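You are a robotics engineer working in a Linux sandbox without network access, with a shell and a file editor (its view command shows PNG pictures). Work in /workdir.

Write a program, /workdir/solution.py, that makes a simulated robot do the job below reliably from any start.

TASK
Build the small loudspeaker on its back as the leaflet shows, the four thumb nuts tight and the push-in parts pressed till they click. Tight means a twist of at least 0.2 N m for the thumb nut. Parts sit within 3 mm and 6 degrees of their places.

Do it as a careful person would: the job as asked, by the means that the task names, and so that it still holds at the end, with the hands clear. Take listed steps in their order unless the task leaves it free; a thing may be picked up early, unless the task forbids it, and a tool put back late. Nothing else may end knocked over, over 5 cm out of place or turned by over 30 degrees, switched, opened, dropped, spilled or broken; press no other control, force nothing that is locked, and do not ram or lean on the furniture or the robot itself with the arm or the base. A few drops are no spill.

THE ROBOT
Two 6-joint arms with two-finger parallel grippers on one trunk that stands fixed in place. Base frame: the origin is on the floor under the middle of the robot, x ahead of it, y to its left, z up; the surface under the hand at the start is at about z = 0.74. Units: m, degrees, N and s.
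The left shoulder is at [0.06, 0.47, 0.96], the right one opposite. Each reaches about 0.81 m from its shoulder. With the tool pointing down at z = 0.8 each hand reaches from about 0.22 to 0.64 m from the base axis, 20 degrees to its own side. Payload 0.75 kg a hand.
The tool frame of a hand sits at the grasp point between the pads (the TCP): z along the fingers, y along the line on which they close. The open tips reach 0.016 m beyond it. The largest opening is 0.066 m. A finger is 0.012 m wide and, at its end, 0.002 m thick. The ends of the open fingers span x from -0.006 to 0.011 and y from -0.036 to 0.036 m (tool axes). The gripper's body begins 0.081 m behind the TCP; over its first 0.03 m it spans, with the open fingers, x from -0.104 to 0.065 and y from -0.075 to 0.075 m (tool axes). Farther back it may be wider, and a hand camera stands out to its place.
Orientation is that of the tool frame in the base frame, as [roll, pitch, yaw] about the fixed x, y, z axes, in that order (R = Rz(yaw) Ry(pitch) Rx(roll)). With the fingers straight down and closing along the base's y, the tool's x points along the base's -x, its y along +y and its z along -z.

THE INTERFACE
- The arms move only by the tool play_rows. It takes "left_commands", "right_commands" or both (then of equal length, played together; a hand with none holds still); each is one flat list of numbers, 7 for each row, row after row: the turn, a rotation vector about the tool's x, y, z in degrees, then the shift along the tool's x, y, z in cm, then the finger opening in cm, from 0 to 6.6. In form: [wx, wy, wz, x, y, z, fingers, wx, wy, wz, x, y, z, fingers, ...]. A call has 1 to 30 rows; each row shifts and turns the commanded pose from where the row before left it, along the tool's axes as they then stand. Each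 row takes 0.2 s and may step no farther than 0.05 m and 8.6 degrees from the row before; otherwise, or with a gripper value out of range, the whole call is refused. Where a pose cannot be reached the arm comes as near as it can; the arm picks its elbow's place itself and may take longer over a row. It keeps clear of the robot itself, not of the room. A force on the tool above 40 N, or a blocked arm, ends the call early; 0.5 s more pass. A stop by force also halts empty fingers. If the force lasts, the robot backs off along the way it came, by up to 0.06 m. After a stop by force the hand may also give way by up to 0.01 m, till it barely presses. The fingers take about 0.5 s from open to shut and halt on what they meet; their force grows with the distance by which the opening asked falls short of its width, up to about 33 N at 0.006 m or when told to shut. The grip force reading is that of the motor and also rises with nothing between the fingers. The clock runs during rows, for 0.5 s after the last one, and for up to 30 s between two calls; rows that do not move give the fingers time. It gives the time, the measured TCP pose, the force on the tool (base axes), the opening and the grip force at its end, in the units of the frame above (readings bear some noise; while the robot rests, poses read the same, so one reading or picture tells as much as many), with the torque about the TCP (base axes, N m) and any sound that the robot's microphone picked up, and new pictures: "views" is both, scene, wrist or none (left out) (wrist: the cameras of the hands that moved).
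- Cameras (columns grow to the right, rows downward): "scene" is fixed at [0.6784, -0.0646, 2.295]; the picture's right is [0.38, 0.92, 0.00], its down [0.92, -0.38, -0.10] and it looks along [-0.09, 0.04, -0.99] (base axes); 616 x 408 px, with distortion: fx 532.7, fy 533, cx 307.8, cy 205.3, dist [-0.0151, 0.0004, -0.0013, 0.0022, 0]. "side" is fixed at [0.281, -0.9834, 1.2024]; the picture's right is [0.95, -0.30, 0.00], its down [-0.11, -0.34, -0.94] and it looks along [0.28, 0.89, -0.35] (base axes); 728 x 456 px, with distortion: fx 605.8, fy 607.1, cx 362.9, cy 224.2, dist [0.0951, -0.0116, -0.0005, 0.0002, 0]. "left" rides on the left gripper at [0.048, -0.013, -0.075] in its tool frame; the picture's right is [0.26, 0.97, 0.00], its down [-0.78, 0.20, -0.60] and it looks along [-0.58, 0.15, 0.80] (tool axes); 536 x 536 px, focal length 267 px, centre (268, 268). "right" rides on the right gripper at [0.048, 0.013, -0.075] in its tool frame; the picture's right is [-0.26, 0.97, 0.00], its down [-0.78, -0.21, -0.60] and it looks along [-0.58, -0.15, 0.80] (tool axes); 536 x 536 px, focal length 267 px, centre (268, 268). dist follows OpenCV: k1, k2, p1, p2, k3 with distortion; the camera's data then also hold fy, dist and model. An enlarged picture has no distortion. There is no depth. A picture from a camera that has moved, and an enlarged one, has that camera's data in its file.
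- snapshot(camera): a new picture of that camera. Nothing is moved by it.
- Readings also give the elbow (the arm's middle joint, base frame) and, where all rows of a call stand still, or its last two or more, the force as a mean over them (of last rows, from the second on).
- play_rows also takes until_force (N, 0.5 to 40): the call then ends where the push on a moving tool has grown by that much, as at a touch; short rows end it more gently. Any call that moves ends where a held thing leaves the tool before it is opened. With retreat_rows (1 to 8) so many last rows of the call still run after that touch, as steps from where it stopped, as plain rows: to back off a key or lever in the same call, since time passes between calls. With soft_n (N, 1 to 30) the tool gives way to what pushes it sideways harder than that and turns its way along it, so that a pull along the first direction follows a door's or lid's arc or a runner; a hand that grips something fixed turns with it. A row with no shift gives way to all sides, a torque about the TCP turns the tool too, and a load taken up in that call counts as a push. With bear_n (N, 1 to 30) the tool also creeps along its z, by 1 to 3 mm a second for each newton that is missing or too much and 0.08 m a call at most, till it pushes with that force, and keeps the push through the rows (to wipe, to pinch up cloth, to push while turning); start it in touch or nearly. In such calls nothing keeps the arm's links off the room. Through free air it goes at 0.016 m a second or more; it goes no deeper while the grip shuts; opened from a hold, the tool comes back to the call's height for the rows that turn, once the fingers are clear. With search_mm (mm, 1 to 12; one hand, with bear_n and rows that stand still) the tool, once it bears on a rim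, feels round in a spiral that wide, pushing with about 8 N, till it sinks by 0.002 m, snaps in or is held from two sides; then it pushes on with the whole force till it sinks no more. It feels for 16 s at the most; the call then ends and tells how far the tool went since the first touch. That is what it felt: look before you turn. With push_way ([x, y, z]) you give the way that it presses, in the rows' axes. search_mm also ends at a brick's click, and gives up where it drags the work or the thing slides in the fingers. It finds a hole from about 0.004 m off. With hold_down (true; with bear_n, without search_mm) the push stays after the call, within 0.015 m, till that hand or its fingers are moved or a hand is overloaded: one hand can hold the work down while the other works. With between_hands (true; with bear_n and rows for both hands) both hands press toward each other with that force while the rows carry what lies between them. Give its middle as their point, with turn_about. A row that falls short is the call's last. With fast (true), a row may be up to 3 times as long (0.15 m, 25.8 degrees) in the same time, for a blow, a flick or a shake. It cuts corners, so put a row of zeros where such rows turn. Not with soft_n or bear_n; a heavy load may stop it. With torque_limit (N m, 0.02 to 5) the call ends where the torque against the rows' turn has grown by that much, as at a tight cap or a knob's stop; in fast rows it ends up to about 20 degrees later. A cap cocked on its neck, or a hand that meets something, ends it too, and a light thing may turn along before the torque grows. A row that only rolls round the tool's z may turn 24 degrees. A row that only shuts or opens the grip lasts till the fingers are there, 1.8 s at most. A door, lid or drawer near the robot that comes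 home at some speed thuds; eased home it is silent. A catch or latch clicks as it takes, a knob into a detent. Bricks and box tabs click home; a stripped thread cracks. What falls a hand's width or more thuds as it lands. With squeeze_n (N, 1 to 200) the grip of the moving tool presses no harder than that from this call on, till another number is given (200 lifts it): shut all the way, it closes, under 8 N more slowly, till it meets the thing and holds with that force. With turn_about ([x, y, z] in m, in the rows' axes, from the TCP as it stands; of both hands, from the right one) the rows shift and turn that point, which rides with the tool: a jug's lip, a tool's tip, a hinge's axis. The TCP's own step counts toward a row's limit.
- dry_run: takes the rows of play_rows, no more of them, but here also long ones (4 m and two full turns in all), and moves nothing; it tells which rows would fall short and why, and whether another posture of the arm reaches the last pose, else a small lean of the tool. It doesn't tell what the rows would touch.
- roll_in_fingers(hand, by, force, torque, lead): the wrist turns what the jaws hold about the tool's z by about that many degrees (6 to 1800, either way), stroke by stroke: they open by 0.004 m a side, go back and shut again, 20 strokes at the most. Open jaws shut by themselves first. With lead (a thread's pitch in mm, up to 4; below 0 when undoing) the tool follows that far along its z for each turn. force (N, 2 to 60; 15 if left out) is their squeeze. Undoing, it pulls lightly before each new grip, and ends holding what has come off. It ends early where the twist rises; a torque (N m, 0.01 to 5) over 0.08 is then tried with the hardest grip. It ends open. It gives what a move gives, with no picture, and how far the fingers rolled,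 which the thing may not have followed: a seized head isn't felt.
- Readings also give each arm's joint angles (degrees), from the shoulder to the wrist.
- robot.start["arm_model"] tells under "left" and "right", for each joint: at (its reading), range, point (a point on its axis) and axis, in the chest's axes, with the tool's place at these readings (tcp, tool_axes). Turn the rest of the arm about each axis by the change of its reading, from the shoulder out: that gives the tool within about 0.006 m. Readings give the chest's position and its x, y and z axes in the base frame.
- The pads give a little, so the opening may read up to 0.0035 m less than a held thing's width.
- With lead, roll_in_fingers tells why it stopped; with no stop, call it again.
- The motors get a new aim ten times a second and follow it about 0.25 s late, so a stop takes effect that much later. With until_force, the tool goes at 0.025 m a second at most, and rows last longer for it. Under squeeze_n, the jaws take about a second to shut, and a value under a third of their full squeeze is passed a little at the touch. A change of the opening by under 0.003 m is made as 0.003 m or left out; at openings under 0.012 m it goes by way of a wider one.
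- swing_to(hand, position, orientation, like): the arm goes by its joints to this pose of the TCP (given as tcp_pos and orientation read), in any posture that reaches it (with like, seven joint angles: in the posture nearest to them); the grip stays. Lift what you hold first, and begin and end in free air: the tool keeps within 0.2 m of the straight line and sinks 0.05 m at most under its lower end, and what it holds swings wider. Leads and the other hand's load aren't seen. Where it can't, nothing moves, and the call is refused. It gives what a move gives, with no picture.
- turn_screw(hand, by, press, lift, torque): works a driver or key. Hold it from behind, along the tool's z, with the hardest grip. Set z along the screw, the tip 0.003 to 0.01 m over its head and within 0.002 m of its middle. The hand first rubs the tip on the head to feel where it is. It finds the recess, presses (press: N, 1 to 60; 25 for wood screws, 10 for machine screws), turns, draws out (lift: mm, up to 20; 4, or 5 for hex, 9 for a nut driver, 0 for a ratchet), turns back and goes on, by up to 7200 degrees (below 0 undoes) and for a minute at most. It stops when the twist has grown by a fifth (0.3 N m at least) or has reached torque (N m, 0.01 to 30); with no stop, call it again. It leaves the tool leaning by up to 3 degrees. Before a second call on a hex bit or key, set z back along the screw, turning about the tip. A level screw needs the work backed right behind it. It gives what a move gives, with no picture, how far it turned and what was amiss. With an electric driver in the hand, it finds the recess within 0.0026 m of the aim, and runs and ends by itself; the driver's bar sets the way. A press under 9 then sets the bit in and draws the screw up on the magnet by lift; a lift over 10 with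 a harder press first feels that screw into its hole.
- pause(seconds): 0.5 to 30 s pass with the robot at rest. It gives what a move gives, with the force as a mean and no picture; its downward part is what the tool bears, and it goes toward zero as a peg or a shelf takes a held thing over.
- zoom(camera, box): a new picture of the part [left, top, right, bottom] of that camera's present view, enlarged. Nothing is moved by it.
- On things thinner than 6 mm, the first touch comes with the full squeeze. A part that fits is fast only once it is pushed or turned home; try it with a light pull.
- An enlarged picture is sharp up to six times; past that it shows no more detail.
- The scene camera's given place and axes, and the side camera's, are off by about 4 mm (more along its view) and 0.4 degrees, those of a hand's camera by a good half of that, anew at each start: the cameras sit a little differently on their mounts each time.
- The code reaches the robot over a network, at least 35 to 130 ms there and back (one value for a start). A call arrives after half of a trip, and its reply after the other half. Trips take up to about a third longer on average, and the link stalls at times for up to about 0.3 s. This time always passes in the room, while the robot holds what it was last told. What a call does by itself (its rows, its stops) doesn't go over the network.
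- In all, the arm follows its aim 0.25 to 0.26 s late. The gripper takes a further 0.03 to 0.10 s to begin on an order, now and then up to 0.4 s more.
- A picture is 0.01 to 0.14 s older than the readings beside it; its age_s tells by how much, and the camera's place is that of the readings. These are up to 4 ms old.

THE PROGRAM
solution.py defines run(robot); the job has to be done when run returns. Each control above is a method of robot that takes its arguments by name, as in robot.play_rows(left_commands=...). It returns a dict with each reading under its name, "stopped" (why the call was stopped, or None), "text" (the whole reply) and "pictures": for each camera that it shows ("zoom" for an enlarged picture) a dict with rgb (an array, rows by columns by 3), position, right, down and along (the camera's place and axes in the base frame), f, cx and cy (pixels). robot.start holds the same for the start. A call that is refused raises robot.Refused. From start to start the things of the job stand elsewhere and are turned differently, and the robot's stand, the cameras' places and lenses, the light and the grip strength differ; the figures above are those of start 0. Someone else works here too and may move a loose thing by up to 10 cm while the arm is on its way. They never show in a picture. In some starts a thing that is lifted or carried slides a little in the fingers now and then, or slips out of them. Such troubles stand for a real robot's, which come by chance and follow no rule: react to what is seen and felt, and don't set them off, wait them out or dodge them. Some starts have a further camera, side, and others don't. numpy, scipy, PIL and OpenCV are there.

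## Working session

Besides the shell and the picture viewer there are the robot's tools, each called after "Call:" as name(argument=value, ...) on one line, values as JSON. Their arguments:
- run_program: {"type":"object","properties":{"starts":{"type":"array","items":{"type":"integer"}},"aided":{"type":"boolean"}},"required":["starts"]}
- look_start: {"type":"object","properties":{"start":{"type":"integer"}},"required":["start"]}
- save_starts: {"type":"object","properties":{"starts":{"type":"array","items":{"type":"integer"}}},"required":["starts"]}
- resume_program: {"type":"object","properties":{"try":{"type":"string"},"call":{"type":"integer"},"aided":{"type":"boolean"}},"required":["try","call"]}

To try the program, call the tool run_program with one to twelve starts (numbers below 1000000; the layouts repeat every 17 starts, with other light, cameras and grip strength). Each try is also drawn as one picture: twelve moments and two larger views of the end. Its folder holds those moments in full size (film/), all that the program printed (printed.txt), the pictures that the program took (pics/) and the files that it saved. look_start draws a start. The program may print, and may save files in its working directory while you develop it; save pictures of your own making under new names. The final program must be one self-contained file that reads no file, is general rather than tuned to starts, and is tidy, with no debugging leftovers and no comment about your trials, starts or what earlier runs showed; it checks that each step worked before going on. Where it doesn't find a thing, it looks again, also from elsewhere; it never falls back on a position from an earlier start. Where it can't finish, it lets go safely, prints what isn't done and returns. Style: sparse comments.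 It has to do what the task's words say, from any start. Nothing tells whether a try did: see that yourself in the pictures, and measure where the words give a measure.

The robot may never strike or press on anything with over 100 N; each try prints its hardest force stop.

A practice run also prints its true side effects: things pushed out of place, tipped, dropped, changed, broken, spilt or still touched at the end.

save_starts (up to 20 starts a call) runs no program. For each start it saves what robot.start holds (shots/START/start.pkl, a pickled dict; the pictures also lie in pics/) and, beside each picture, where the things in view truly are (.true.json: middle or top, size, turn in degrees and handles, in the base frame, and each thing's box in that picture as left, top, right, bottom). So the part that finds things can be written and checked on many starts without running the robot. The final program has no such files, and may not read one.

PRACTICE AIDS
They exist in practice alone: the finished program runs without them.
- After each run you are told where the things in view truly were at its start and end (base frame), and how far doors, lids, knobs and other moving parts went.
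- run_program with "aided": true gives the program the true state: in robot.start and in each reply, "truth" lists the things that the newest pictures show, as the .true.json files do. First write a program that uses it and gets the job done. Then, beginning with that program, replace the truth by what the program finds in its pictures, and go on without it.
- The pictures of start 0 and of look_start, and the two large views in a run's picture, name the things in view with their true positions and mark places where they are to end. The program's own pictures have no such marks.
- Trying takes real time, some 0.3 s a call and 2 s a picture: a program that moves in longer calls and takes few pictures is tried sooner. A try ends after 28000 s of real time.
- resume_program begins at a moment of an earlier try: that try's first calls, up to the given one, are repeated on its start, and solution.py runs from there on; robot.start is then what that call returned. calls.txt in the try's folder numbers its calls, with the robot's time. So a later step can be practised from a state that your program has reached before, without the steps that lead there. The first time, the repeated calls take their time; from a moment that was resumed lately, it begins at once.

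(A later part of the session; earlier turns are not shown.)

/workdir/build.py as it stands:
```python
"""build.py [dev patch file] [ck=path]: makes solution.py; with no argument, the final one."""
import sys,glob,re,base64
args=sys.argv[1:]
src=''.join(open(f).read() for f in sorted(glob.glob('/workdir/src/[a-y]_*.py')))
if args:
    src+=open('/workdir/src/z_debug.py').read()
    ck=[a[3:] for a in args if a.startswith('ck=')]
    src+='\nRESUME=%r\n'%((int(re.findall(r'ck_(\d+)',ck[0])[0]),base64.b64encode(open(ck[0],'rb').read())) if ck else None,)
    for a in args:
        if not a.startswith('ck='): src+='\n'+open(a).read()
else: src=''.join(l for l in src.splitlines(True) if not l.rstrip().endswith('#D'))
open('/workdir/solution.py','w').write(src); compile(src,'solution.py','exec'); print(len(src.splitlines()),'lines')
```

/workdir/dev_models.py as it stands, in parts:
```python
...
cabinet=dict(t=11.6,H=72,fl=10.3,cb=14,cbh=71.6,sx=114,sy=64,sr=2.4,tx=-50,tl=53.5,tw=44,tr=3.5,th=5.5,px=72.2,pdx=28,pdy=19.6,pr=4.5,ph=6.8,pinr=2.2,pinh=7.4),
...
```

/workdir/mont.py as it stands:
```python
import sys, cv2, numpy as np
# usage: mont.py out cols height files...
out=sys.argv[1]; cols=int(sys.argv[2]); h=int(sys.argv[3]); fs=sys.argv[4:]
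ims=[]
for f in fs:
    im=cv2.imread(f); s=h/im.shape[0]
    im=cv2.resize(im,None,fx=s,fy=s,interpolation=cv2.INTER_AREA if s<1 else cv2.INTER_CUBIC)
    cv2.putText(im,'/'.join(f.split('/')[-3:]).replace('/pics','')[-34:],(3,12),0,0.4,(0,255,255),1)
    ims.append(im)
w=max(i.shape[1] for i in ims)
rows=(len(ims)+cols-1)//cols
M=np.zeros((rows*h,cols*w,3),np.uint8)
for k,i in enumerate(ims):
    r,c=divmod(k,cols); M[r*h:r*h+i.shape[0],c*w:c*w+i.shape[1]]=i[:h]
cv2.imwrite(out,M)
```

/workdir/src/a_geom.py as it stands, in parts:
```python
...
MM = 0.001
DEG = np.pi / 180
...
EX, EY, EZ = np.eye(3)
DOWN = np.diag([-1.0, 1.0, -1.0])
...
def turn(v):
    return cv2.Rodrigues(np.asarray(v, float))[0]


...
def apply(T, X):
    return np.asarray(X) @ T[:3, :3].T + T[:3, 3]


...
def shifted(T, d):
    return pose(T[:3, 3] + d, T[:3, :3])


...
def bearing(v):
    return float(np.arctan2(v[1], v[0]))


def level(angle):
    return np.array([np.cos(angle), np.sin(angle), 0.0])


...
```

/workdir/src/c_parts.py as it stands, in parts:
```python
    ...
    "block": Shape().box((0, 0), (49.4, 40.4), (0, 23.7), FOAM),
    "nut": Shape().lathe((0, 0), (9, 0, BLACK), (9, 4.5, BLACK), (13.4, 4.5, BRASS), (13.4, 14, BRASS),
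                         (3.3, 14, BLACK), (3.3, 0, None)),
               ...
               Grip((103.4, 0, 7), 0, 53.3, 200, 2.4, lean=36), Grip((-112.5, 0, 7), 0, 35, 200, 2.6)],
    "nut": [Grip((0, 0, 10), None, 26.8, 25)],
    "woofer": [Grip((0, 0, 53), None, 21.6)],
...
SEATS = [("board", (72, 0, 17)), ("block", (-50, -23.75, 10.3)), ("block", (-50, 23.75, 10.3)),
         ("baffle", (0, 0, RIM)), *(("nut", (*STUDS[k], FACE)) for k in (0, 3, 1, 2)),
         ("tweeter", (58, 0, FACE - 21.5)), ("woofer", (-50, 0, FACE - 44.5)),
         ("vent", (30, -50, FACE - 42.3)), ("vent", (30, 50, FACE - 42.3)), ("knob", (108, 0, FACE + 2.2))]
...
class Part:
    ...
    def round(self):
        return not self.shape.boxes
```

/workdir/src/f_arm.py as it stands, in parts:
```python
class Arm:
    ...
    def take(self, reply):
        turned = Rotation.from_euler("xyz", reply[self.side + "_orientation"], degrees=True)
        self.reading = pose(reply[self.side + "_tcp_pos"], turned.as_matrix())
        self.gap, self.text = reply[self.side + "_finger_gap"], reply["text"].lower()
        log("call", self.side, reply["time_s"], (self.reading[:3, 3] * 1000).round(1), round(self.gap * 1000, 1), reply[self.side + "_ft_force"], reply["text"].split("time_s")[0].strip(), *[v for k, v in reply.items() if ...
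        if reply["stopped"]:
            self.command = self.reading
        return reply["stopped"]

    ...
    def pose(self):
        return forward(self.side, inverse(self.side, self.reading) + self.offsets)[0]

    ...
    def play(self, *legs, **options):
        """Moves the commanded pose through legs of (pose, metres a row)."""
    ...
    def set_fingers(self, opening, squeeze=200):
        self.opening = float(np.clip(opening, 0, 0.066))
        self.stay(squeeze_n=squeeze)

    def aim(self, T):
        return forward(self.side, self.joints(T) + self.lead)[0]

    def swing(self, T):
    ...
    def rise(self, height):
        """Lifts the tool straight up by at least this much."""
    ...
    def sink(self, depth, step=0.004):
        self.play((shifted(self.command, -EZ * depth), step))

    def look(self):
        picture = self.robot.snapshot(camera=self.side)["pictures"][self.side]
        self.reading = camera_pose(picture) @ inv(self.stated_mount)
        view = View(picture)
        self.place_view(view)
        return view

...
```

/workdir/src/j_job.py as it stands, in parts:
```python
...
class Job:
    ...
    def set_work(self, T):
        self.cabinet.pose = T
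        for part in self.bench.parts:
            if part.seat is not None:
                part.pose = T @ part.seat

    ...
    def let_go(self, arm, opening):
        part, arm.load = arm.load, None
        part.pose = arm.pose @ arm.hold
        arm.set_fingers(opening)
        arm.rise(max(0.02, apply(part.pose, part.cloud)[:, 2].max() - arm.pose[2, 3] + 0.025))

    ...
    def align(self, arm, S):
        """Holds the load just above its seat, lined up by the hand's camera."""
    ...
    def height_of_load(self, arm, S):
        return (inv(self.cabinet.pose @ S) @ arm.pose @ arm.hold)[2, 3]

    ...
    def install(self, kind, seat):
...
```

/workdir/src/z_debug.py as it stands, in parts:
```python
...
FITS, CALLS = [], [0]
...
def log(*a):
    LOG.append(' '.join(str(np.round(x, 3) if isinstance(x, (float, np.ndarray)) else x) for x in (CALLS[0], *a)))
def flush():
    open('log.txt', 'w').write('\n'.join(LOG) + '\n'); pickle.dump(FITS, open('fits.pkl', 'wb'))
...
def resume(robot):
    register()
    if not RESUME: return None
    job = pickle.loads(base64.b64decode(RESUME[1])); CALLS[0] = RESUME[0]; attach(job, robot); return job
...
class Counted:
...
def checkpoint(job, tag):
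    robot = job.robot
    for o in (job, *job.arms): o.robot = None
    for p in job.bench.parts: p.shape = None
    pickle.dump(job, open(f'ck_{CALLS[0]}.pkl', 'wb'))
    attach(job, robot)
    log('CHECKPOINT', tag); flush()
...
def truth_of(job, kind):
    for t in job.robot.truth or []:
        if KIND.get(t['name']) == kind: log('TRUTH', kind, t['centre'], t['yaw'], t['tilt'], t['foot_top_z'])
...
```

```bash
cd /workdir && sed -i 's/(13.4, 4.5, BRASS), (13.4, 14, BRASS)/(13.05, 4.5, BRASS), (13.05, 14, BRASS)/; s/Grip((0, 0, 10), None, 26.8, 25)/Grip((0, 0, 10), None, 26, 25)/' src/c_parts.py && cat > x2.py <<'E'
def run(robot):
    robot = Counted(robot)
    try:
        job = resume(robot); arm = job.arms[1]
        log(arm.command[:3,3]*1000, arm.aim(arm.pose)[:3,3]*1000)
        arm.play((shifted(arm.command, EZ*(arm.aim(arm.pose)[2,3]-arm.command[2,3]+0.0005)),0.01))
        for k in range(9):
            r = robot.roll_in_fingers(hand=arm.side, by=360, lead=0.05, force=15, torque=0.3); arm.take(r)
            log(r['text'].split('fingers rolled')[1].replace('\n',' | '), r['right_joint angles'], r['right_ft_torque'])
            arm.look(); truth_of(job, 'nut'); truth_of(job,'cabinet')
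            if r['fingers rolled']<300: break
    except Exception: log(traceback.format_exc()); print(traceback.format_exc()[-300:])
    flush()
E
python3 build.py x2.py ck=runs/012_start9/ck_233.pkl
```

```text
1277 lines
```

Call:
resume_program(try="012_start9", call=233, aided=true)

```text
start 9: the program ran to its end; ended at 389 s after 3 calls; force stops 0; side effects: monitor baffle is still touched; picture: runs/014_start9/film.png
truly, at the start (base frame, m): speaker cabinet middle [0.399, -0.079, 0.785], turned 85.0 degrees; damping block middle [0.394, 0.107, 0.752], turned -69.0 degrees; damping block middle [0.519, 0.455, 0.752], turned 46.0 degrees; speaker baffle middle [0.694, -0.46, 0.765], turned 69.0 degrees; crossover board middle [0.572, 0.258, 0.752], turned -22.0 degrees; thumb nut middle [0.555, -0.074, 0.747], turned 54.0 degrees; thumb nut middle [0.513, -0.283, 0.747], turned 57.0 degrees; thumb nut middle [0.357, -0.319, 0.747], turned 135.0 degrees; thumb nut middle [0.382, -0.488, 0.747], turned 175.0 degrees; woofer middle [0.606, 0.043, 0.775], turned -156.0 degrees; tweeter middle [0.64, 0.46, 0.756], turned 1.0 degrees; bass vent middle [0.734, 0.394, 0.755], turned 175.0 degrees; bass vent middle [0.313, 0.211, 0.755], turned 2.0 degrees; level knob middle [0.614, -0.103, 0.749], turned 90.0 degrees; baffle rest middle [0.683, -0.38, 0.747], turned -94.0 degrees
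truly, at the end (base frame, m): speaker cabinet middle [0.302, 0.024, 0.785], turned 93.0 degrees; damping block middle [0.329, -0.025, 0.765], turned 92.0 degrees; damping block middle [0.282, -0.026, 0.762], turned 93.0 degrees; speaker baffle middle [0.302, 0.025, 0.824], turned 92.0 degrees; crossover board middle [0.298, 0.096, 0.77], turned 93.0 degrees; thumb nut middle [0.555, -0.074, 0.747], turned 54.0 degrees; thumb nut middle [0.372, -0.086, 0.836], turned -35.0 degrees; thumb nut middle [0.357, -0.319, 0.747], turned 135.0 degrees; thumb nut middle [0.382, -0.488, 0.747], turned 175.0 degrees; woofer middle [0.606, 0.043, 0.775], turned -156.0 degrees; tweeter middle [0.64, 0.46, 0.756], turned 1.0 degrees; bass vent middle [0.734, 0.394, 0.755], turned 175.0 degrees; bass vent middle [0.404, 0.218, 0.755], turned -81.0 degrees; level knob middle [0.614, -0.103, 0.749], turned 90.0 degrees; baffle rest middle [0.684, -0.382, 0.747], turned -94.0 degrees
```

```bash
cd /workdir; grep -v "offsets" runs/014_start9/log.txt | awk '!/TRUTH nut/ || /0\.8[2-9]/' | cut -c1-300
```

```text
233 [371.691 -76.872 843.644] [372.805 -75.254 848.284]
234 call right 313.1 [370.4 -77.4 845. ] 25.7 [-3.1, -2.3, 8.8] 
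235 call right 388.6 [374.4 -76.2 839.2] 66.0 [2.4, 2.8, 6.0] 
235 : 223.0 | strokes: 5 [52.0, 36.9, 0.0, 77.8, -1.7, 64.3, 150.1] [-0.23, 0.28, 0.05]
236 TRUTH nut [0.372, -0.086, 0.836] -35.0 0 [0.829, 0.843]
236 TRUTH cabinet [0.302, 0.024, 0.785] 93.0 0 [0.74, 0.831]
```

```bash
cd /workdir && ls runs/014_start9/film runs/014_start9/pics | tail -30; python3 -c "
import json;j=json.load(open('shots/9/pics/000_scene.true.json'));print([t for t in j['things'] if 'nut' in t['name']][0]); print([k for k in j])"; grep -h "TRUTH nut" runs/012_start9/log.txt | head -0
```

```text
runs/014_start9/film:
00_312s.png
01_312s.png
02_312s.png
03_389s.png
04_389s.png
05_389s.png
06_389s.png
07_389s.png
08_389s.png
09_389s.png
10_389s.png
11_389s.png

runs/014_start9/pics:
274_right.json
274_right.png
278_right.json
278_right.png
{'name': 'thumb nut', 'centre': [0.555, -0.074, 0.747], 'size': [0.027, 0.027, 0.014], 'yaw': 54.0, 'tilt': 0, 'foot_top_z': [0.74, 0.754], 'box': [325, 179, 336, 191]}
['time_s', 'things']
```

View /workdir/runs/014_start9/film.png

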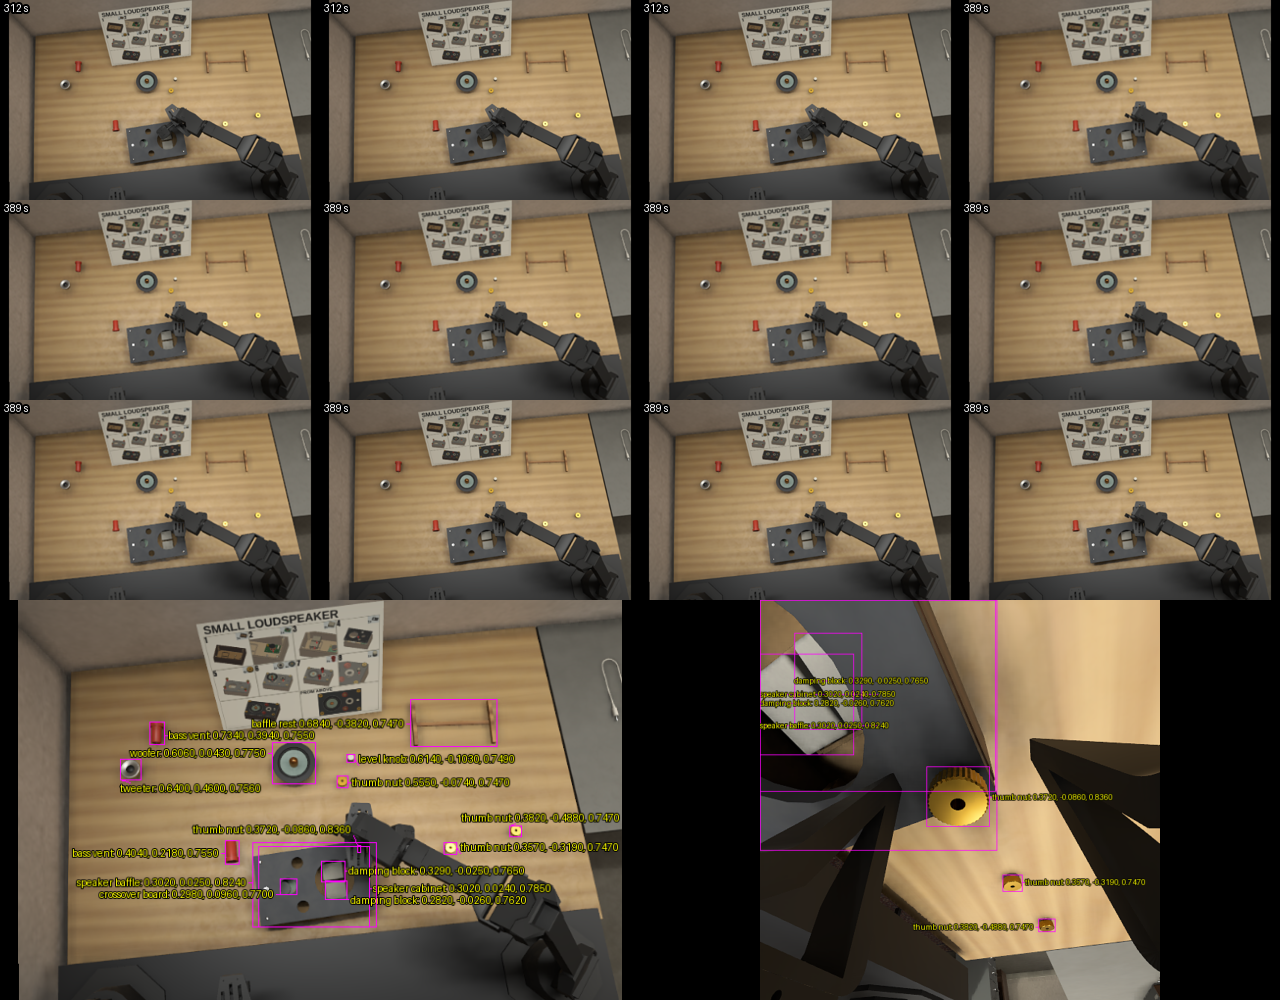

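```bash
cd /workdir && cat > x2.py <<'E'
def run(robot):
    robot = Counted(robot)
    try:
        job = resume(robot); arm = job.arms[1]
        def roll(a, n, **kw):
            r = robot.play_rows(right_commands=[0,0,a,0,0,0,arm.opening*100]*n, **kw); arm.take(r)
            log('ROLL', r['right_joint angles'][-1], r['right_ft_torque'], r['stopped'], r['text'].split('time_s')[0], r['text'].split('chest axes')[1][60:]); return r
        def nut():
            arm.look(); truth_of(job,'nut')
        for k in range(2): roll(20,3)
        nut()
        arm.set_fingers(0.034); roll(-24,10); nut(); arm.set_fingers(0, 200)
        for k in range(8):
            r=roll(10,3,torque_limit=0.6)
            if k%2: nut()
            if r['stopped']: break
        nut(); truth_of(job,'cabinet')
        arm.set_fingers(0.04); arm.rise(0.05); nut()
        c=job.cabinet.pose; p=apply(c,[-.114,-.064,.09])
        R=turn(EZ*80*DEG)@turn(EY*-35*DEG)@DOWN
        arm.swing(pose(p+(0.0,-0.06,0.02),R)); arm.look()
        robot.zoom(camera='right',box=[168,150,368,350])
        if 'side' in robot.start['pictures']: robot.snapshot(camera='side')
    except Exception: log(traceback.format_exc()); print(traceback.format_exc()[-300:])
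    flush()
E
python3 build.py x2.py ck=runs/012_start9/ck_233.pkl
```

```text
1289 lines
```

Call:
resume_program(try="012_start9", call=233, aided=true)

```text
start 9: the program ran to its end; ended at 342 s after 27 calls; force stops 0; side effects: none; picture: runs/015_start9/film.png
truly, at the start (base frame, m): speaker cabinet middle [0.399, -0.079, 0.785], turned 85.0 degrees; damping block middle [0.394, 0.107, 0.752], turned -69.0 degrees; damping block middle [0.519, 0.455, 0.752], turned 46.0 degrees; speaker baffle middle [0.694, -0.46, 0.765], turned 69.0 degrees; crossover board middle [0.572, 0.258, 0.752], turned -22.0 degrees; thumb nut middle [0.555, -0.074, 0.747], turned 54.0 degrees; thumb nut middle [0.513, -0.283, 0.747], turned 57.0 degrees; thumb nut middle [0.357, -0.319, 0.747], turned 135.0 degrees; thumb nut middle [0.382, -0.488, 0.747], turned 175.0 degrees; woofer middle [0.606, 0.043, 0.775], turned -156.0 degrees; tweeter middle [0.64, 0.46, 0.756], turned 1.0 degrees; bass vent middle [0.734, 0.394, 0.755], turned 175.0 degrees; bass vent middle [0.313, 0.211, 0.755], turned 2.0 degrees; level knob middle [0.614, -0.103, 0.749], turned 90.0 degrees; baffle rest middle [0.683, -0.38, 0.747], turned -94.0 degrees
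truly, at the end (base frame, m): speaker cabinet middle [0.32, 0.027, 0.785], turned 79.0 degrees; damping block middle [0.334, -0.028, 0.765], turned 78.0 degrees; damping block middle [0.288, -0.018, 0.762], turned 79.0 degrees; speaker baffle middle [0.32, 0.027, 0.824], turned 79.0 degrees; crossover board middle [0.333, 0.097, 0.77], turned 79.0 degrees; thumb nut middle [0.555, -0.074, 0.747], turned 54.0 degrees; thumb nut middle [0.361, -0.097, 0.836], turned -102.0 degrees; thumb nut middle [0.357, -0.319, 0.747], turned 135.0 degrees; thumb nut middle [0.382, -0.488, 0.747], turned 175.0 degrees; woofer middle [0.606, 0.043, 0.775], turned -156.0 degrees; tweeter middle [0.64, 0.46, 0.756], turned 1.0 degrees; bass vent middle [0.734, 0.394, 0.755], turned 175.0 degrees; bass vent middle [0.404, 0.218, 0.755], turned -81.0 degrees; level knob middle [0.614, -0.103, 0.749], turned 90.0 degrees; baffle rest middle [0.684, -0.382, 0.747], turned -94.0 degrees
```

```bash
cd /workdir; grep -v "offsets" runs/015_start9/log.txt | awk '!/TRUTH nut/ || /0\.8[2-9]/' | cut -c1-300; python3 mont.py /tmp/m.png 3 500 $(ls runs/015_start9/pics/*.png | tail -3)
```

```text
234 call right 313.6 [371.1 -77.2 844.6] 25.7 [-2.3, -1.9, 10.1] 
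234 ROLL -10.1 [-0.32, 0.25, 0.05] None  
235 call right 314.8 [371.8 -77.8 844.2] 25.5 [-2.6, -4.7, 11.5] 
235 ROLL 49.6 [0.02, 0.05, 0.01] None  , 1.0]]
236 TRUTH nut [0.372, -0.084, 0.837] 83.0 0 [0.83, 0.844]
237 call right 316.3 [371.9 -77.6 844. ] 33.7 [-3.9, -4.4, -0.7] 
238 call right 318.9 [371.9 -76.4 839.7] 33.7 [4.5, 5.2, 6.6] 
238 ROLL -175.0 [-0.17, 0.29, -0.06] None  
239 TRUTH nut [0.372, -0.084, 0.837] 83.0 0 [0.83, 0.844]
240 call right 320.0 [371.5 -76.2 839.6] 24.0 [-2.5, -4.5, 3.5] 
241 call right 321.6 [372.1 -76.9 839.6] 24.2 [2.3, -0.7, 5.8] 
241 ROLL -146.7 [0.42, 0.08, 0.23] None  , 1.0]]
242 call right 322.8 [372.6 -77.8 839.6] 24.0 [2.5, 1.3, 7.8] 
242 ROLL -116.8 [0.27, 0.03, 0.28] None  , 1.0]]
243 TRUTH nut [0.371, -0.084, 0.837] 24.0 0 [0.829, 0.844]
244 call right 324.1 [372.  -79.2 839.5] 24.0 [-2.3, -4.6, 6.4] 
244 ROLL -87.1 [0.11, -0.11, 0.36] None  , 1.0]]
245 call right 325.2 [371.5 -79.6 839.5] 24.2 [0.4, -2.8, 9.4] 
245 ROLL -57.1 [-0.2, 0.75, 0.38] None  , 1.0]]
246 TRUTH nut [0.371, -0.084, 0.836] -37.0 0 [0.829, 0.843]
247 call right 326.5 [370.3 -80.4 839.4] 23.5 [0.4, -4.6, 9.0] 
247 ROLL -28.9 [0.08, 1.13, 0.93] None  , 1.0]]
248 call right 328.2 [369.  -80.2 839.5] 23.5 [2.6, -2.1, 12.0] 
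248 ROLL 1.3 [0.6, 1.68, 0.94] None  , 1.0]]
249 TRUTH nut [0.371, -0.084, 0.836] -98.0 0 [0.829, 0.843]
250 call right 329.9 [368.  -78.9 839.5] 23.5 [-5.7, -11.3, 5.7] 
250 ROLL 29.5 [1.29, 1.19, 1.37] None  , 1.0]]
251 call right 331.5 [364.8 -75.  839.6] 23.3 [2.3, 2.8, 10.5] 
251 ROLL 58.8 [0.54, 1.3, 1.52] None  , 1.0]]
252 TRUTH nut [0.369, -0.081, 0.836] -155.0 0 [0.829, 0.843]
253 TRUTH nut [0.369, -0.081, 0.836] -155.0 0 [0.829, 0.843]
253 TRUTH cabinet [0.32, 0.04, 0.785] 83.0 0 [0.74, 0.831]
254 call right 337.3 [364.8 -75.  839.6] 23.8 [0.7, 2.0, 9.3] 
255 call right 338.5 [361.2 -82.7 881.1] 40.5 [0.0, -0.8, -4.9] 
256 call right 339.3 [361.2 -83.6 889.7] 40.5 [0.8, 1.2, -5.9] 
257 TRUTH nut [0.36, -0.098, 0.836] -160.0 0 [0.829, 0.843]
258 call right 342.1 [ 363.5 -144.6  831.4] 40.5 [9.6, 7.1, -5.4] 
```

View /tmp/m.png

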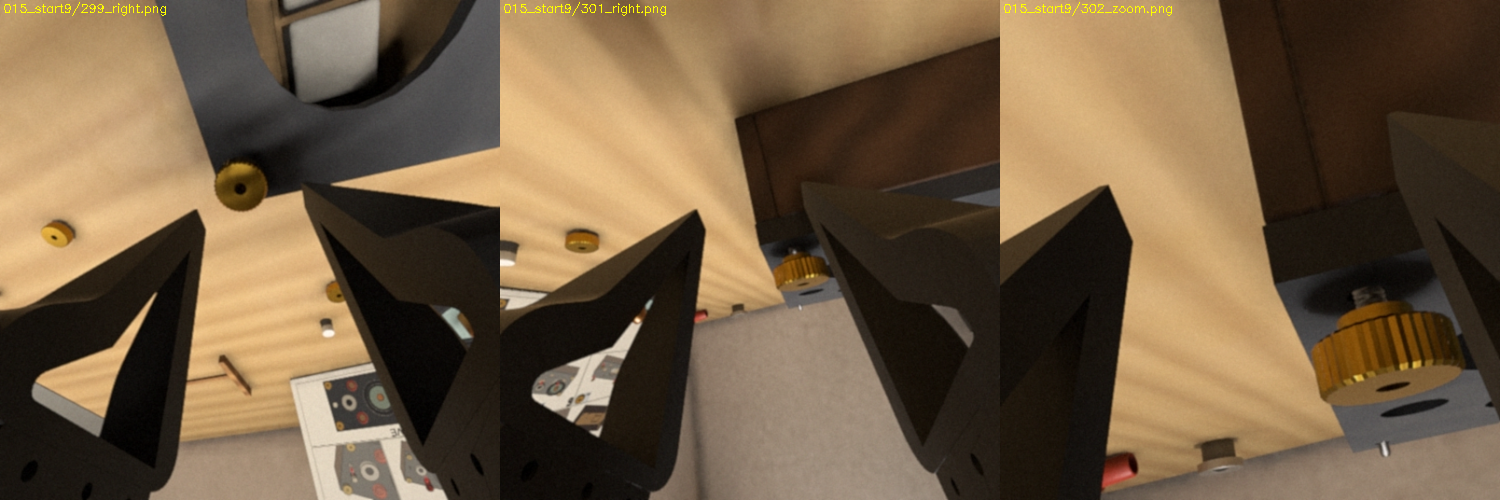

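```bash
cd /workdir && cat > x2.py <<'E'
def run(robot):
    robot = Counted(robot)
    try:
        job = resume(robot); arm = job.arms[1]
        def rows(R, **kw):
            r = robot.play_rows(right_commands=[float(x) for row in R for x in row], **kw); arm.take(r)
            log('ROLL', r['right_joint angles'][-1], r['right_ft_torque'][2], r['right_grip_force'], r['stopped']); return r
        def nut():
            arm.look(); truth_of(job,'nut')
        arm.play((shifted(arm.command, EZ*0.006),0.01))
        r=rows([[0,0,22,0,0,0,0]]*10, torque_limit=0.15)
        q=r['right_joint angles'][-1]
        for k in range(12):
            back=-150-q
            try: r=rows([[0,0,0,0,0,0,3.4]]+[[0,0,back/5,0,0,0,3.4]]*5+[[0,0,0,0,0,0,3.4],[0,0,0,0,0,0,0]], fast=True, squeeze_n=12)
            except robot.Refused as e:
                log(e); r=rows([[0,0,0,0,0,0,3.4]]+[[0,0,back/13,0,0,0,3.4]]*13+[[0,0,0,0,0,0,0]], squeeze_n=12)
            r=rows([[0,0,23.5,0,0,0,0]]*13, torque_limit=0.12); q=r['right_joint angles'][-1]
            if k%2==0 or r['stopped']: nut()
            if r['stopped']: break
        checkpoint(job,'snug')
        rows([[0,0,0,0,0,0,3.4]]+[[0,0,(-100-q)/13,0,0,0,3.4]]*13+[[0,0,0,0,0,0,0]], squeeze_n=200); nut()
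        for k in range(8):
            r=rows([[0,0,3,0,0,0,0]]*2+[[0]*7]*2, torque_limit=0.5)
            if r['right_ft_torque'][2]>0.45: break
        nut(); truth_of(job,'cabinet')
    except Exception: log(traceback.format_exc()); print(traceback.format_exc()[-300:])
    flush()
E
python3 build.py x2.py ck=runs/012_start9/ck_233.pkl
```

```text
1292 lines
```

Call:
resume_program(try="012_start9", call=233, aided=true)

```text
start 9: the program ran to its end; ended at 440 s after 55 calls; force stops 0; side effects: none; picture: runs/016_start9/film.png
truly, at the start (base frame, m): speaker cabinet middle [0.399, -0.079, 0.785], turned 85.0 degrees; damping block middle [0.394, 0.107, 0.752], turned -69.0 degrees; damping block middle [0.519, 0.455, 0.752], turned 46.0 degrees; speaker baffle middle [0.694, -0.46, 0.765], turned 69.0 degrees; crossover board middle [0.572, 0.258, 0.752], turned -22.0 degrees; thumb nut middle [0.555, -0.074, 0.747], turned 54.0 degrees; thumb nut middle [0.513, -0.283, 0.747], turned 57.0 degrees; thumb nut middle [0.357, -0.319, 0.747], turned 135.0 degrees; thumb nut middle [0.382, -0.488, 0.747], turned 175.0 degrees; woofer middle [0.606, 0.043, 0.775], turned -156.0 degrees; tweeter middle [0.64, 0.46, 0.756], turned 1.0 degrees; bass vent middle [0.734, 0.394, 0.755], turned 175.0 degrees; bass vent middle [0.313, 0.211, 0.755], turned 2.0 degrees; level knob middle [0.614, -0.103, 0.749], turned 90.0 degrees; baffle rest middle [0.683, -0.38, 0.747], turned -94.0 degrees
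truly, at the end (base frame, m): speaker cabinet middle [0.274, 0.05, 0.785], turned 89.0 degrees; damping block middle [0.297, -0.001, 0.762], turned 89.0 degrees; damping block middle [0.25, 0.001, 0.762], turned 89.0 degrees; speaker baffle middle [0.274, 0.05, 0.824], turned 88.0 degrees; crossover board middle [0.276, 0.122, 0.77], turned 89.0 degrees; thumb nut middle [0.555, -0.074, 0.747], turned 54.0 degrees; thumb nut middle [0.335, -0.065, 0.831], turned -94.0 degrees; thumb nut middle [0.357, -0.319, 0.747], turned 135.0 degrees; thumb nut middle [0.382, -0.488, 0.747], turned 175.0 degrees; woofer middle [0.606, 0.043, 0.775], turned -156.0 degrees; tweeter middle [0.64, 0.46, 0.756], turned 1.0 degrees; bass vent middle [0.734, 0.394, 0.755], turned 175.0 degrees; bass vent middle [0.404, 0.218, 0.755], turned -81.0 degrees; level knob middle [0.614, -0.103, 0.749], turned 90.0 degrees; baffle rest middle [0.684, -0.382, 0.747], turned -94.0 degrees
```

```bash
cd /workdir; grep -v "offsets" runs/016_start9/log.txt | awk '!/TRUTH nut/ || /0\.8[2-9]/' | cut -c1-200
```

```text
234 call right 313.1 [370.4 -77.4 845. ] 25.7 [-3.5, -2.5, 6.8] 
235 call right 316.1 [370.6 -79.2 844.4] 25.7 [-7.4, -8.9, 2.0] 
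235 ROLL 149.1 0.07 22.3 None
236 row 2 steps farther than a row can; nothing moved
237 call right 320.6 [370.3 -78.  842.4] 26.0 [-4.8, -7.7, 0.6] 
237 ROLL -148.5 -0.08 10.0 None
238 call right 323.8 [370.  -79.6 841.2] 24.4 [-4.5, -7.1, 2.6] 
238 ROLL 155.6 0.05 9.6 None
239 TRUTH nut [0.371, -0.085, 0.836] 55.0 0 [0.829, 0.843]
240 row 2 steps farther than a row can; nothing moved
241 call right 328.6 [369.1 -79.2 840.7] 25.5 [-4.3, -6.0, 0.4] 
241 ROLL -149.0 -0.02 9.4 None
242 call right 333.1 [369.9 -79.3 840. ] 25.1 [-1.7, -2.1, 0.2] 
242 ROLL 156.2 0.07 9.0 None
243 row 2 steps farther than a row can; nothing moved
244 call right 338.0 [369.8 -79.1 839.9] 26.2 [-6.3, -7.5, 0.3] 
244 ROLL -149.4 0.01 9.3 None
245 call right 341.6 [369.9 -79.2 839.7] 26.2 [2.9, 3.1, 1.8] 
245 ROLL 155.1 0.03 9.9 None
246 TRUTH nut [0.371, -0.086, 0.834] 161.0 0 [0.827, 0.841]
247 row 2 steps farther than a row can; nothing moved
248 call right 346.6 [370.4 -78.9 839.8] 26.2 [-4.8, -6.6, 0.1] 
248 ROLL -149.5 0.03 9.5 None
249 call right 349.8 [369.3 -78.6 839.9] 24.4 [-3.1, -4.1, 0.0] 
249 ROLL 155.7 0.01 9.2 None
250 row 2 steps farther than a row can; nothing moved
251 call right 354.6 [370.5 -79.  839.8] 25.3 [1.7, 1.3, 1.6] 
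251 ROLL -149.6 0.01 10.2 None
252 call right 357.8 [369.3 -78.6 839.9] 24.6 [-0.6, 0.9, 1.4] 
252 ROLL 154.8 0.07 10.1 None
253 TRUTH nut [0.37, -0.086, 0.832] -76.0 0 [0.825, 0.839]
254 row 2 steps farther than a row can; nothing moved
255 call right 362.8 [370.2 -79.1 839.9] 25.3 [0.7, 0.5, 1.2] 
255 ROLL -149.0 -0.02 9.9 None
256 call right 368.0 [369.8 -77.  840.7] 21.8 [2.5, 4.0, 0.1] 
256 ROLL 155.5 0.01 8.2 None
257 row 2 steps farther than a row can; nothing moved
258 call right 373.6 [370.7 -79.2 840.4] 0.0 [-2.9, -3.7, 0.2] 
258 ROLL -148.7 0.05 0.1 None
259 call right 376.9 [370.3 -78.5 839.9] 0.0 [-0.4, 0.6, 1.0] 
259 ROLL 156.2 -0.01 0.1 None
260 TRUTH nut [0.363, -0.056, 0.831] 37.0 0 [0.824, 0.838]
261 row 2 steps farther than a row can; nothing moved
262 call right 383.1 [370.5 -79.5 839.5] 0.0 [-3.1, -4.9, -0.6] 
262 ROLL -149.4 0.04 17.7 None
263 call right 386.3 [370.  -79.5 839.6] 0.0 [2.5, 2.0, 1.5] 
263 ROLL 155.0 -0.02 17.8 None
264 row 2 steps farther than a row can; nothing moved
265 call right 392.3 [369.8 -79.4 839.4] 0.0 [-1.6, -2.3, -0.2] 
265 ROLL -148.9 0.0 9.0 None
266 call right 395.9 [369.8 -79.4 839.2] 0.0 [0.7, 2.2, 1.0] 
266 ROLL 155.6 0.0 9.6 None
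267 TRUTH nut [0.339, -0.064, 0.831] -52.0 0 [0.824, 0.838]
268 row 2 steps farther than a row can; nothing moved
269 call right 402.1 [370.2 -79.3 839.1] 0.0 [-2.5, -1.6, 0.4] 
269 ROLL -149.3 0.04 9.2 None
270 call right 405.3 [369.6 -78.9 839.1] 0.0 [1.9, 1.4, 1.8] 
270 ROLL 155.7 0.0 9.6 None
271 row 2 steps farther than a row can; nothing moved
272 call right 411.4 [369.3 -80.3 838.4] 0.0 [-6.0, -8.2, -0.8] 
272 ROLL -149.4 0.03 0.1 None
273 call right 414.5 [369.8 -80.2 838.7] 0.0 [-0.7, 0.2, 1.1] 
273 ROLL 155.3 0.0 0.0 None
274 TRUTH nut [0.337, -0.064, 0.831] -64.0 0 [0.824, 0.838]
275 row 2 steps farther than a row can; nothing moved
276 call right 420.7 [370.1 -79.2 838.5] 0.0 [-2.5, -2.5, 0.1] 
276 ROLL -149.0 0.02 9.3 None
277 call right 423.9 [369.6 -79.7 838. ] 0.0 [-1.4, -0.5, -0.4] 
277 ROLL 155.6 0.02 8.8 None
277 CHECKPOINT snug
278 call right 428.3 [370.2 -79.3 838.8] 0.0 [-5.1, -6.7, -0.9] 
278 ROLL -99.2 0.03 25.9 None
279 TRUTH nut [0.335, -0.065, 0.831] -94.0 0 [0.824, 0.838]
280 call right 429.8 [370.  -79.2 838.9] 0.0 [-1.3, -2.8, -0.1] 
280 ROLL -93.3 0.02 25.2 None
281 call right 431.1 [369.2 -78.8 838.8] 0.0 [-1.3, -1.6, 0.3] 
281 ROLL -87.8 0.08 25.7 None
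282 call right 432.5 [369.6 -79.  838.8] 0.0 [-1.5, -1.3, -0.8] 
282 ROLL -81.8 0.04 26.3 None
283 call right 433.9 [369.3 -79.7 838.2] 0.0 [-5.0, -5.6, -0.3] 
283 ROLL -75.5 0.06 25.8 None
284 call right 435.3 [369.5 -79.2 838.3] 0.0 [-1.4, -1.3, -0.1] 
284 ROLL -69.5 0.06 26.1 None
285 call right 436.7 [369.6 -79.1 838.4] 0.0 [-1.2, -1.4, 0.0] 
285 ROLL -63.8 0.09 25.9 None
286 call right 438.1 [369.7 -79.2 838.4] 0.0 [-6.0, -8.4, 0.3] 
286 ROLL -57.5 0.03 25.5 None
287 call right 439.5 [370.4 -78.8 838.5] 0.0 [2.8, 2.6, 1.4] 
287 ROLL -51.5 -0.01 25.7 None
288 TRUTH nut [0.335, -0.065, 0.831] -94.0 0 [0.824, 0.838]
288 TRUTH cabinet [0.274, 0.05, 0.785] 89.0 0 [0.74, 0.831]
```

```bash
cd /workdir && cat > x2.py <<'E'
def run(robot):
    robot = Counted(robot)
    try:
        job = resume(robot); arm = job.arms[1]
        def rows(R, **kw):
            r = robot.play_rows(right_commands=[float(x) for row in R for x in row], **kw); arm.take(r)
            for row in R: arm.command = arm.command @ pose(np.array(row[3:6])/100, turn(np.array(row[:3])*DEG))
            if r['stopped']: arm.command=arm.reading
            log('ROLL', r['right_joint angles'][-1], r['right_ft_torque'][2], r['right_grip_force'], r['stopped'], r['text'].split('time_s')[0]); return r
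        def nut():
            arm.look(); truth_of(job,'nut')
        target=arm.reading[:3,3].copy(); target[2]=0.8445
        out=level(bearing(target-arm.shoulder))
        goal=target+EZ*0.011+out*0.0025
        def to(p): return [0,0,0,*((p-arm.command[:3,3])@arm.command[:3,:3]*100)]
        r=rows([to(goal)+[0]]+[[0,0,23,0,0,0,0]]*10)
        q=r['right_joint angles'][-1]; total=230
        for k in range(7):
            back=-158-q
            r=rows([[0,0,0,0,0,0,3.4]]+[[0,0,back/14,0,0,0,3.4]]*14, squeeze_n=15)
            e=target-arm.reading[:3,3]; goal=goal+0.5*e*(1,1,1 if e[2]>0 else 0.3); log('err',e*1000)
            n=int(min(14,(1880-total)/22.5))
            if n<=0: break
            r=rows([to(goal)+[3.4],[0]*7]+[[0,0,22.5,0,0,0,0]]*n, torque_limit=0.15); q=r['right_joint angles'][-1]; total+=22.5*n
            if r['stopped']: break
        nut(); checkpoint(job,'near')
        arm.set_fingers(0,200)
        for k in range(20):
            r=rows([[0,0,15,0,0,0,0]], torque_limit=0.4)
            if r['right_ft_torque'][2]>0.3 or r['stopped']: break
        nut(); truth_of(job,'cabinet')
    except Exception: log(traceback.format_exc()); print(traceback.format_exc()[-300:])
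    flush()
E
python3 build.py x2.py ck=runs/012_start9/ck_233.pkl
```

```text
1297 lines
```

Call:
resume_program(try="012_start9", call=233, aided=true)

```text
start 9: the program ran to its end; ended at 384 s after 37 calls; force stops 0; side effects: monitor nut1 is still touched; picture: runs/017_start9/film.png
truly, at the start (base frame, m): speaker cabinet middle [0.399, -0.079, 0.785], turned 85.0 degrees; damping block middle [0.394, 0.107, 0.752], turned -69.0 degrees; damping block middle [0.519, 0.455, 0.752], turned 46.0 degrees; speaker baffle middle [0.694, -0.46, 0.765], turned 69.0 degrees; crossover board middle [0.572, 0.258, 0.752], turned -22.0 degrees; thumb nut middle [0.555, -0.074, 0.747], turned 54.0 degrees; thumb nut middle [0.513, -0.283, 0.747], turned 57.0 degrees; thumb nut middle [0.357, -0.319, 0.747], turned 135.0 degrees; thumb nut middle [0.382, -0.488, 0.747], turned 175.0 degrees; woofer middle [0.606, 0.043, 0.775], turned -156.0 degrees; tweeter middle [0.64, 0.46, 0.756], turned 1.0 degrees; bass vent middle [0.734, 0.394, 0.755], turned 175.0 degrees; bass vent middle [0.313, 0.211, 0.755], turned 2.0 degrees; level knob middle [0.614, -0.103, 0.749], turned 90.0 degrees; baffle rest middle [0.683, -0.38, 0.747], turned -94.0 degrees
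truly, at the end (base frame, m): speaker cabinet middle [0.301, 0.027, 0.785], turned 93.0 degrees; damping block middle [0.328, -0.023, 0.765], turned 92.0 degrees; damping block middle [0.281, -0.024, 0.762], turned 93.0 degrees; speaker baffle middle [0.301, 0.027, 0.824], turned 93.0 degrees; crossover board middle [0.297, 0.099, 0.77], turned 93.0 degrees; thumb nut middle [0.555, -0.074, 0.747], turned 54.0 degrees; thumb nut middle [0.371, -0.084, 0.831], turned -167.0 degrees; thumb nut middle [0.357, -0.319, 0.747], turned 135.0 degrees; thumb nut middle [0.382, -0.488, 0.747], turned 175.0 degrees; woofer middle [0.606, 0.043, 0.775], turned -156.0 degrees; tweeter middle [0.64, 0.46, 0.756], turned 1.0 degrees; bass vent middle [0.734, 0.394, 0.755], turned 175.0 degrees; bass vent middle [0.404, 0.218, 0.755], turned -81.0 degrees; level knob middle [0.614, -0.103, 0.749], turned 90.0 degrees; baffle rest middle [0.684, -0.382, 0.747], turned -94.0 degrees
```

```bash
cd /workdir; grep -v "offsets" runs/017_start9/log.txt | awk '!/TRUTH nut/ || /0\.8[2-9]/' | cut -c1-200 | paste -sd' ' | sed 's/ \([0-9]* call\)/\n\1/g'
```

```text
234 call right 315.1 [371.5 -77.9 844.7] 25.5 [0.6, 0.3, 3.2]  234 ROLL 159.2 0.08 21.9 None 
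235 call right 319.0 [371.  -76.4 845. ] 33.7 [-1.6, -3.1, 0.3]  235 ROLL -156.5 0.01 0.0 None  235 err [ 0.268  0.406 -0.5  ]
236 call right 323.8 [371.2 -76.9 844.8] 24.6 [-1.2, -2.3, -0.3]  236 ROLL 156.9 0.02 13.3 None 
237 call right 327.4 [370.7 -75.9 844.9] 34.5 [-2.7, -1.3, 0.8]  237 ROLL -156.3 0.03 0.1 None  237 err [ 0.568 -0.094 -0.4  ]
238 call right 331.8 [371.2 -77.  844.2] 24.4 [0.2, 0.0, 0.0]  238 ROLL 157.2 0.06 16.0 None 
239 call right 335.5 [370.8 -76.  844.2] 34.3 [-4.1, -5.1, -0.3]  239 ROLL -156.6 0.0 0.1 None  239 err [0.468 0.006 0.3  ]
240 call right 339.9 [370.8 -76.7 844.3] 24.4 [2.3, 3.7, 2.1]  240 ROLL 157.1 0.02 12.4 None 
241 call right 343.8 [371.1 -76.6 844.4] 34.3 [-0.2, 0.4, 0.7]  241 ROLL -156.8 -0.02 0.0 None  241 err [0.168 0.606 0.1  ]
242 call right 348.6 [371.5 -75.5 844.9] 24.4 [-2.2, -3.1, -1.2]  242 ROLL 156.9 0.05 12.7 None 
243 call right 352.3 [371.5 -75.9 844.7] 34.3 [2.1, 2.5, 0.9]  243 ROLL -156.6 0.02 0.0 None  243 err [-0.232 -0.094 -0.2  ]
244 call right 357.1 [371.2 -76.2 844.3] 24.4 [-1.2, -1.8, 0.5]  244 ROLL 157.2 -0.01 13.3 None 
245 call right 360.7 [371.6 -75.6 843.8] 34.3 [-1.1, -0.3, -0.3]  245 ROLL -156.7 0.03 0.1 None  245 err [-0.332 -0.394  0.7  ]
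246 call right 363.3 [372.3 -77.5 843.6] 24.4 [-0.9, -2.7, 0.4]  246 ROLL -90.4 0.11 13.1 None 
247 call right 367.1 [372.  -77.1 843.7] 34.3 [-0.9, -1.5, -1.4]  247 ROLL -156.7 -0.03 0.0 None  247 err [-0.732  1.106  0.8  ] 248 TRUTH nut [0.372, -0.083, 0.832] 123.0 0 [0.825, 0.839] 248 CHECKPOINT near
249 call right 368.2 [371.6 -76.4 843.6] 25.7 [0.8, 1.7, -0.1] 
250 call right 368.9 [371.7 -76.5 843.6] 25.7 [-0.4, -0.9, -0.3]  250 ROLL -142.7 0.04 33.0 None 
251 call right 369.7 [371.7 -76.7 843.6] 25.7 [1.4, 1.5, 1.2]  251 ROLL -128.0 0.07 32.7 None 
252 call right 370.5 [371.8 -76.7 843.5] 25.7 [-1.2, -1.4, 0.3]  252 ROLL -112.6 0.04 33.3 None 
253 call right 371.3 [371.8 -76.9 843.5] 25.7 [-5.7, -6.3, 0.3]  253 ROLL -98.0 0.06 33.1 None 
254 call right 372.1 [371.8 -76.9 843.4] 25.7 [0.0, -1.2, 2.7]  254 ROLL -82.9 0.0 33.6 None 
255 call right 373.0 [371.6 -77.3 843.4] 25.7 [0.5, 2.2, 1.4]  255 ROLL -67.6 0.0 33.1 None 
256 call right 373.8 [371.5 -77.4 843.4] 25.7 [-3.9, -4.9, -1.0]  256 ROLL -53.3 0.06 32.7 None 
257 call right 374.8 [371.4 -77.4 843.3] 25.7 [1.6, 1.0, 2.5]  257 ROLL -37.5 0.03 32.9 None 
258 call right 375.6 [371.3 -77.4 843.3] 25.7 [-1.8, -3.2, 0.4]  258 ROLL -22.8 0.06 32.8 None 
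259 call right 376.4 [371.1 -77.3 843.2] 25.7 [2.8, 2.7, 3.0]  259 ROLL -7.8 0.04 33.0 None 
260 call right 377.2 [370.9 -77.1 843.2] 25.7 [1.7, 0.0, 0.9]  260 ROLL 7.1 0.04 33.0 None 
261 call right 378.0 [370.8 -77.  843.2] 25.7 [0.8, -0.2, -0.5]  261 ROLL 22.0 0.06 33.1 None 
262 call right 378.9 [370.8 -76.8 843.2] 25.7 [4.3, 4.9, 2.5]  262 ROLL 37.4 0.0 33.1 None 
263 call right 379.6 [370.7 -76.7 843.1] 25.7 [4.6, 6.6, 3.4]  263 ROLL 52.3 0.02 33.2 None 
264 call right 380.4 [370.7 -76.6 843.1] 25.7 [2.0, 2.0, -0.2]  264 ROLL 67.0 0.08 33.1 None 
265 call right 381.2 [370.8 -76.3 843.3] 25.7 [0.0, -1.5, 0.4]  265 ROLL 82.3 0.03 33.0 None 
266 call right 382.0 [370.9 -76.2 843.2] 25.7 [-0.8, 0.2, -0.7]  266 ROLL 96.9 0.08 32.4 None 
267 call right 382.8 [370.8 -76.2 843.2] 25.7 [-6.7, -8.8, 0.6]  267 ROLL 111.9 0.12 33.2 None 
268 call right 383.6 [370.8 -76.2 843.2] 25.7 [2.2, 3.3, 1.2]  268 ROLL 126.8 0.11 32.6 None 
269 call right 384.3 [370.7 -76.1 843.2] 25.1 [-1.9, -0.2, -0.1]  269 ROLL 142.0 0.02 32.2 None  270 TRUTH nut [0.371, -0.084, 0.831] -167.0 0 [0.824, 0.838] 270 TRUTH cabinet [0.301, 0.027, 0.785] 93.0 0 [0.74, 0.831]
```

```bash
cd /workdir && python3 - <<'E'
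s=open('src/f_arm.py').read()
a=s.index('        log("call"'); b=s.index('\n',a)
s=s[:a]+'''        log_call(self, reply)  #D'''+s[b:]
open('src/f_arm.py','w').write(s)
open('src/z_debug.py','a').write('''def log_call(arm, r):
    extra = [l for l in r['text'].splitlines() if not l.startswith(('left_', 'right_', 'chest', 'time_s')) or len(l) > 90]
    log('call', arm.side[0], r['time_s'], (arm.reading[:3, 3] * 1000).round(1), round(arm.gap * 1000, 1), r[arm.side + '_ft_force'], r[arm.side + '_ft_torque'][2], r[arm.side + '_joint angles'][-1], *extra)
''')
E
cat > x2.py <<'E'
def finish(self, arm, S, grip):
    part = arm.load
    r = self.robot.play_rows(**{arm.side+'_commands':[0]*7*2}, bear_n=22, search_mm=3); arm.take(r); log([k for k in r if not k.startswith(('left','right','chest'))])
    log('PRESSED', self.height_of_load(arm, S) * 1000)
    arm.look(); truth_of(self, part.kind)
    arm.swing(arm.pose)
    self.let_go(arm, grip.opening)
    arm.look(); truth_of(self, part.kind); truth_of(self,'cabinet')
def fit_in(self, arm, S, grip):
    part = arm.load
    self.align(arm, S)
    arm.sink(0.005)
    self.finish(arm, S, grip)
    part.seat = S
    self.set_work(self.cabinet.pose)
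Job.finish = finish; Job.fit_in=fit_in
def run(robot):
    robot = Counted(robot)
    try:
        job = resume(robot); arm = job.arms[1]; CALLS[0]=270
        def rows(R, **kw):
            r = robot.play_rows(right_commands=[float(x) for row in R for x in row], **kw); arm.take(r); return r
        rows([[0,0,0,0,0,0,3.4]]+[[0,0,-24,0,0,0,3.4]]*8+[[0]*7])
        for k in range(16):
            r=rows([[0,0,8,0,0,0,0]], torque_limit=0.5)
            if r['right_ft_torque'][2]>0.45 or r['stopped']: break
        arm.look(); truth_of(job,'nut'); truth_of(job,'cabinet')
        arm.set_fingers(0.04); arm.swing(shifted(arm.pose,EZ*0.03))
        nut=arm.load; arm.load=None; nut.seat=pose(np.array(SEATS[4][1])*MM); job.set_work(job.cabinet.pose)
        for kind, seat in [SEATS[k] for k in (8,9,12,10)]:
            checkpoint(job, kind)
            try: job.install(kind, np.array(seat) * MM)
            except Trouble: log(traceback.format_exc())
        checkpoint(job, 'end')
    except Exception: log(traceback.format_exc()); print(traceback.format_exc()[-300:])
    flush()
E
python3 build.py x2.py ck=runs/017_start9/ck_248.pkl
```

```text
1303 lines
```

Call:
resume_program(try="017_start9", call=270, aided=true)

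```text
start 9: the program ran to its end; ended at 461 s after 62 calls; force stops 2, the hardest at 40 N; side effects: none; picture: runs/018_start9/film.png
truly, at the start (base frame, m): speaker cabinet middle [0.399, -0.079, 0.785], turned 85.0 degrees; damping block middle [0.394, 0.107, 0.752], turned -69.0 degrees; damping block middle [0.519, 0.455, 0.752], turned 46.0 degrees; speaker baffle middle [0.694, -0.46, 0.765], turned 69.0 degrees; crossover board middle [0.572, 0.258, 0.752], turned -22.0 degrees; thumb nut middle [0.555, -0.074, 0.747], turned 54.0 degrees; thumb nut middle [0.513, -0.283, 0.747], turned 57.0 degrees; thumb nut middle [0.357, -0.319, 0.747], turned 135.0 degrees; thumb nut middle [0.382, -0.488, 0.747], turned 175.0 degrees; woofer middle [0.606, 0.043, 0.775], turned -156.0 degrees; tweeter middle [0.64, 0.46, 0.756], turned 1.0 degrees; bass vent middle [0.734, 0.394, 0.755], turned 175.0 degrees; bass vent middle [0.313, 0.211, 0.755], turned 2.0 degrees; level knob middle [0.614, -0.103, 0.749], turned 90.0 degrees; baffle rest middle [0.683, -0.38, 0.747], turned -94.0 degrees
truly, at the end (base frame, m): speaker cabinet middle [0.301, 0.033, 0.785], turned 93.0 degrees; damping block middle [0.328, -0.017, 0.765], turned 92.0 degrees; damping block middle [0.281, -0.019, 0.762], turned 93.0 degrees; speaker baffle middle [0.301, 0.033, 0.824], turned 93.0 degrees; crossover board middle [0.297, 0.104, 0.77], turned 93.0 degrees; thumb nut middle [0.555, -0.074, 0.747], turned 54.0 degrees; thumb nut middle [0.37, -0.078, 0.831], turned 172.0 degrees; thumb nut middle [0.357, -0.319, 0.747], turned 135.0 degrees; thumb nut middle [0.382, -0.488, 0.747], turned 175.0 degrees; woofer middle [0.568, 0.026, 0.775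], turned -157.0 degrees; tweeter middle [0.297, 0.089, 0.833], turned 172.0 degrees; bass vent middle [0.734, 0.394, 0.755], turned 175.0 degrees; bass vent middle [0.404, 0.218, 0.755], turned -81.0 degrees; level knob middle [0.614, -0.103, 0.749], turned 90.0 degrees
```

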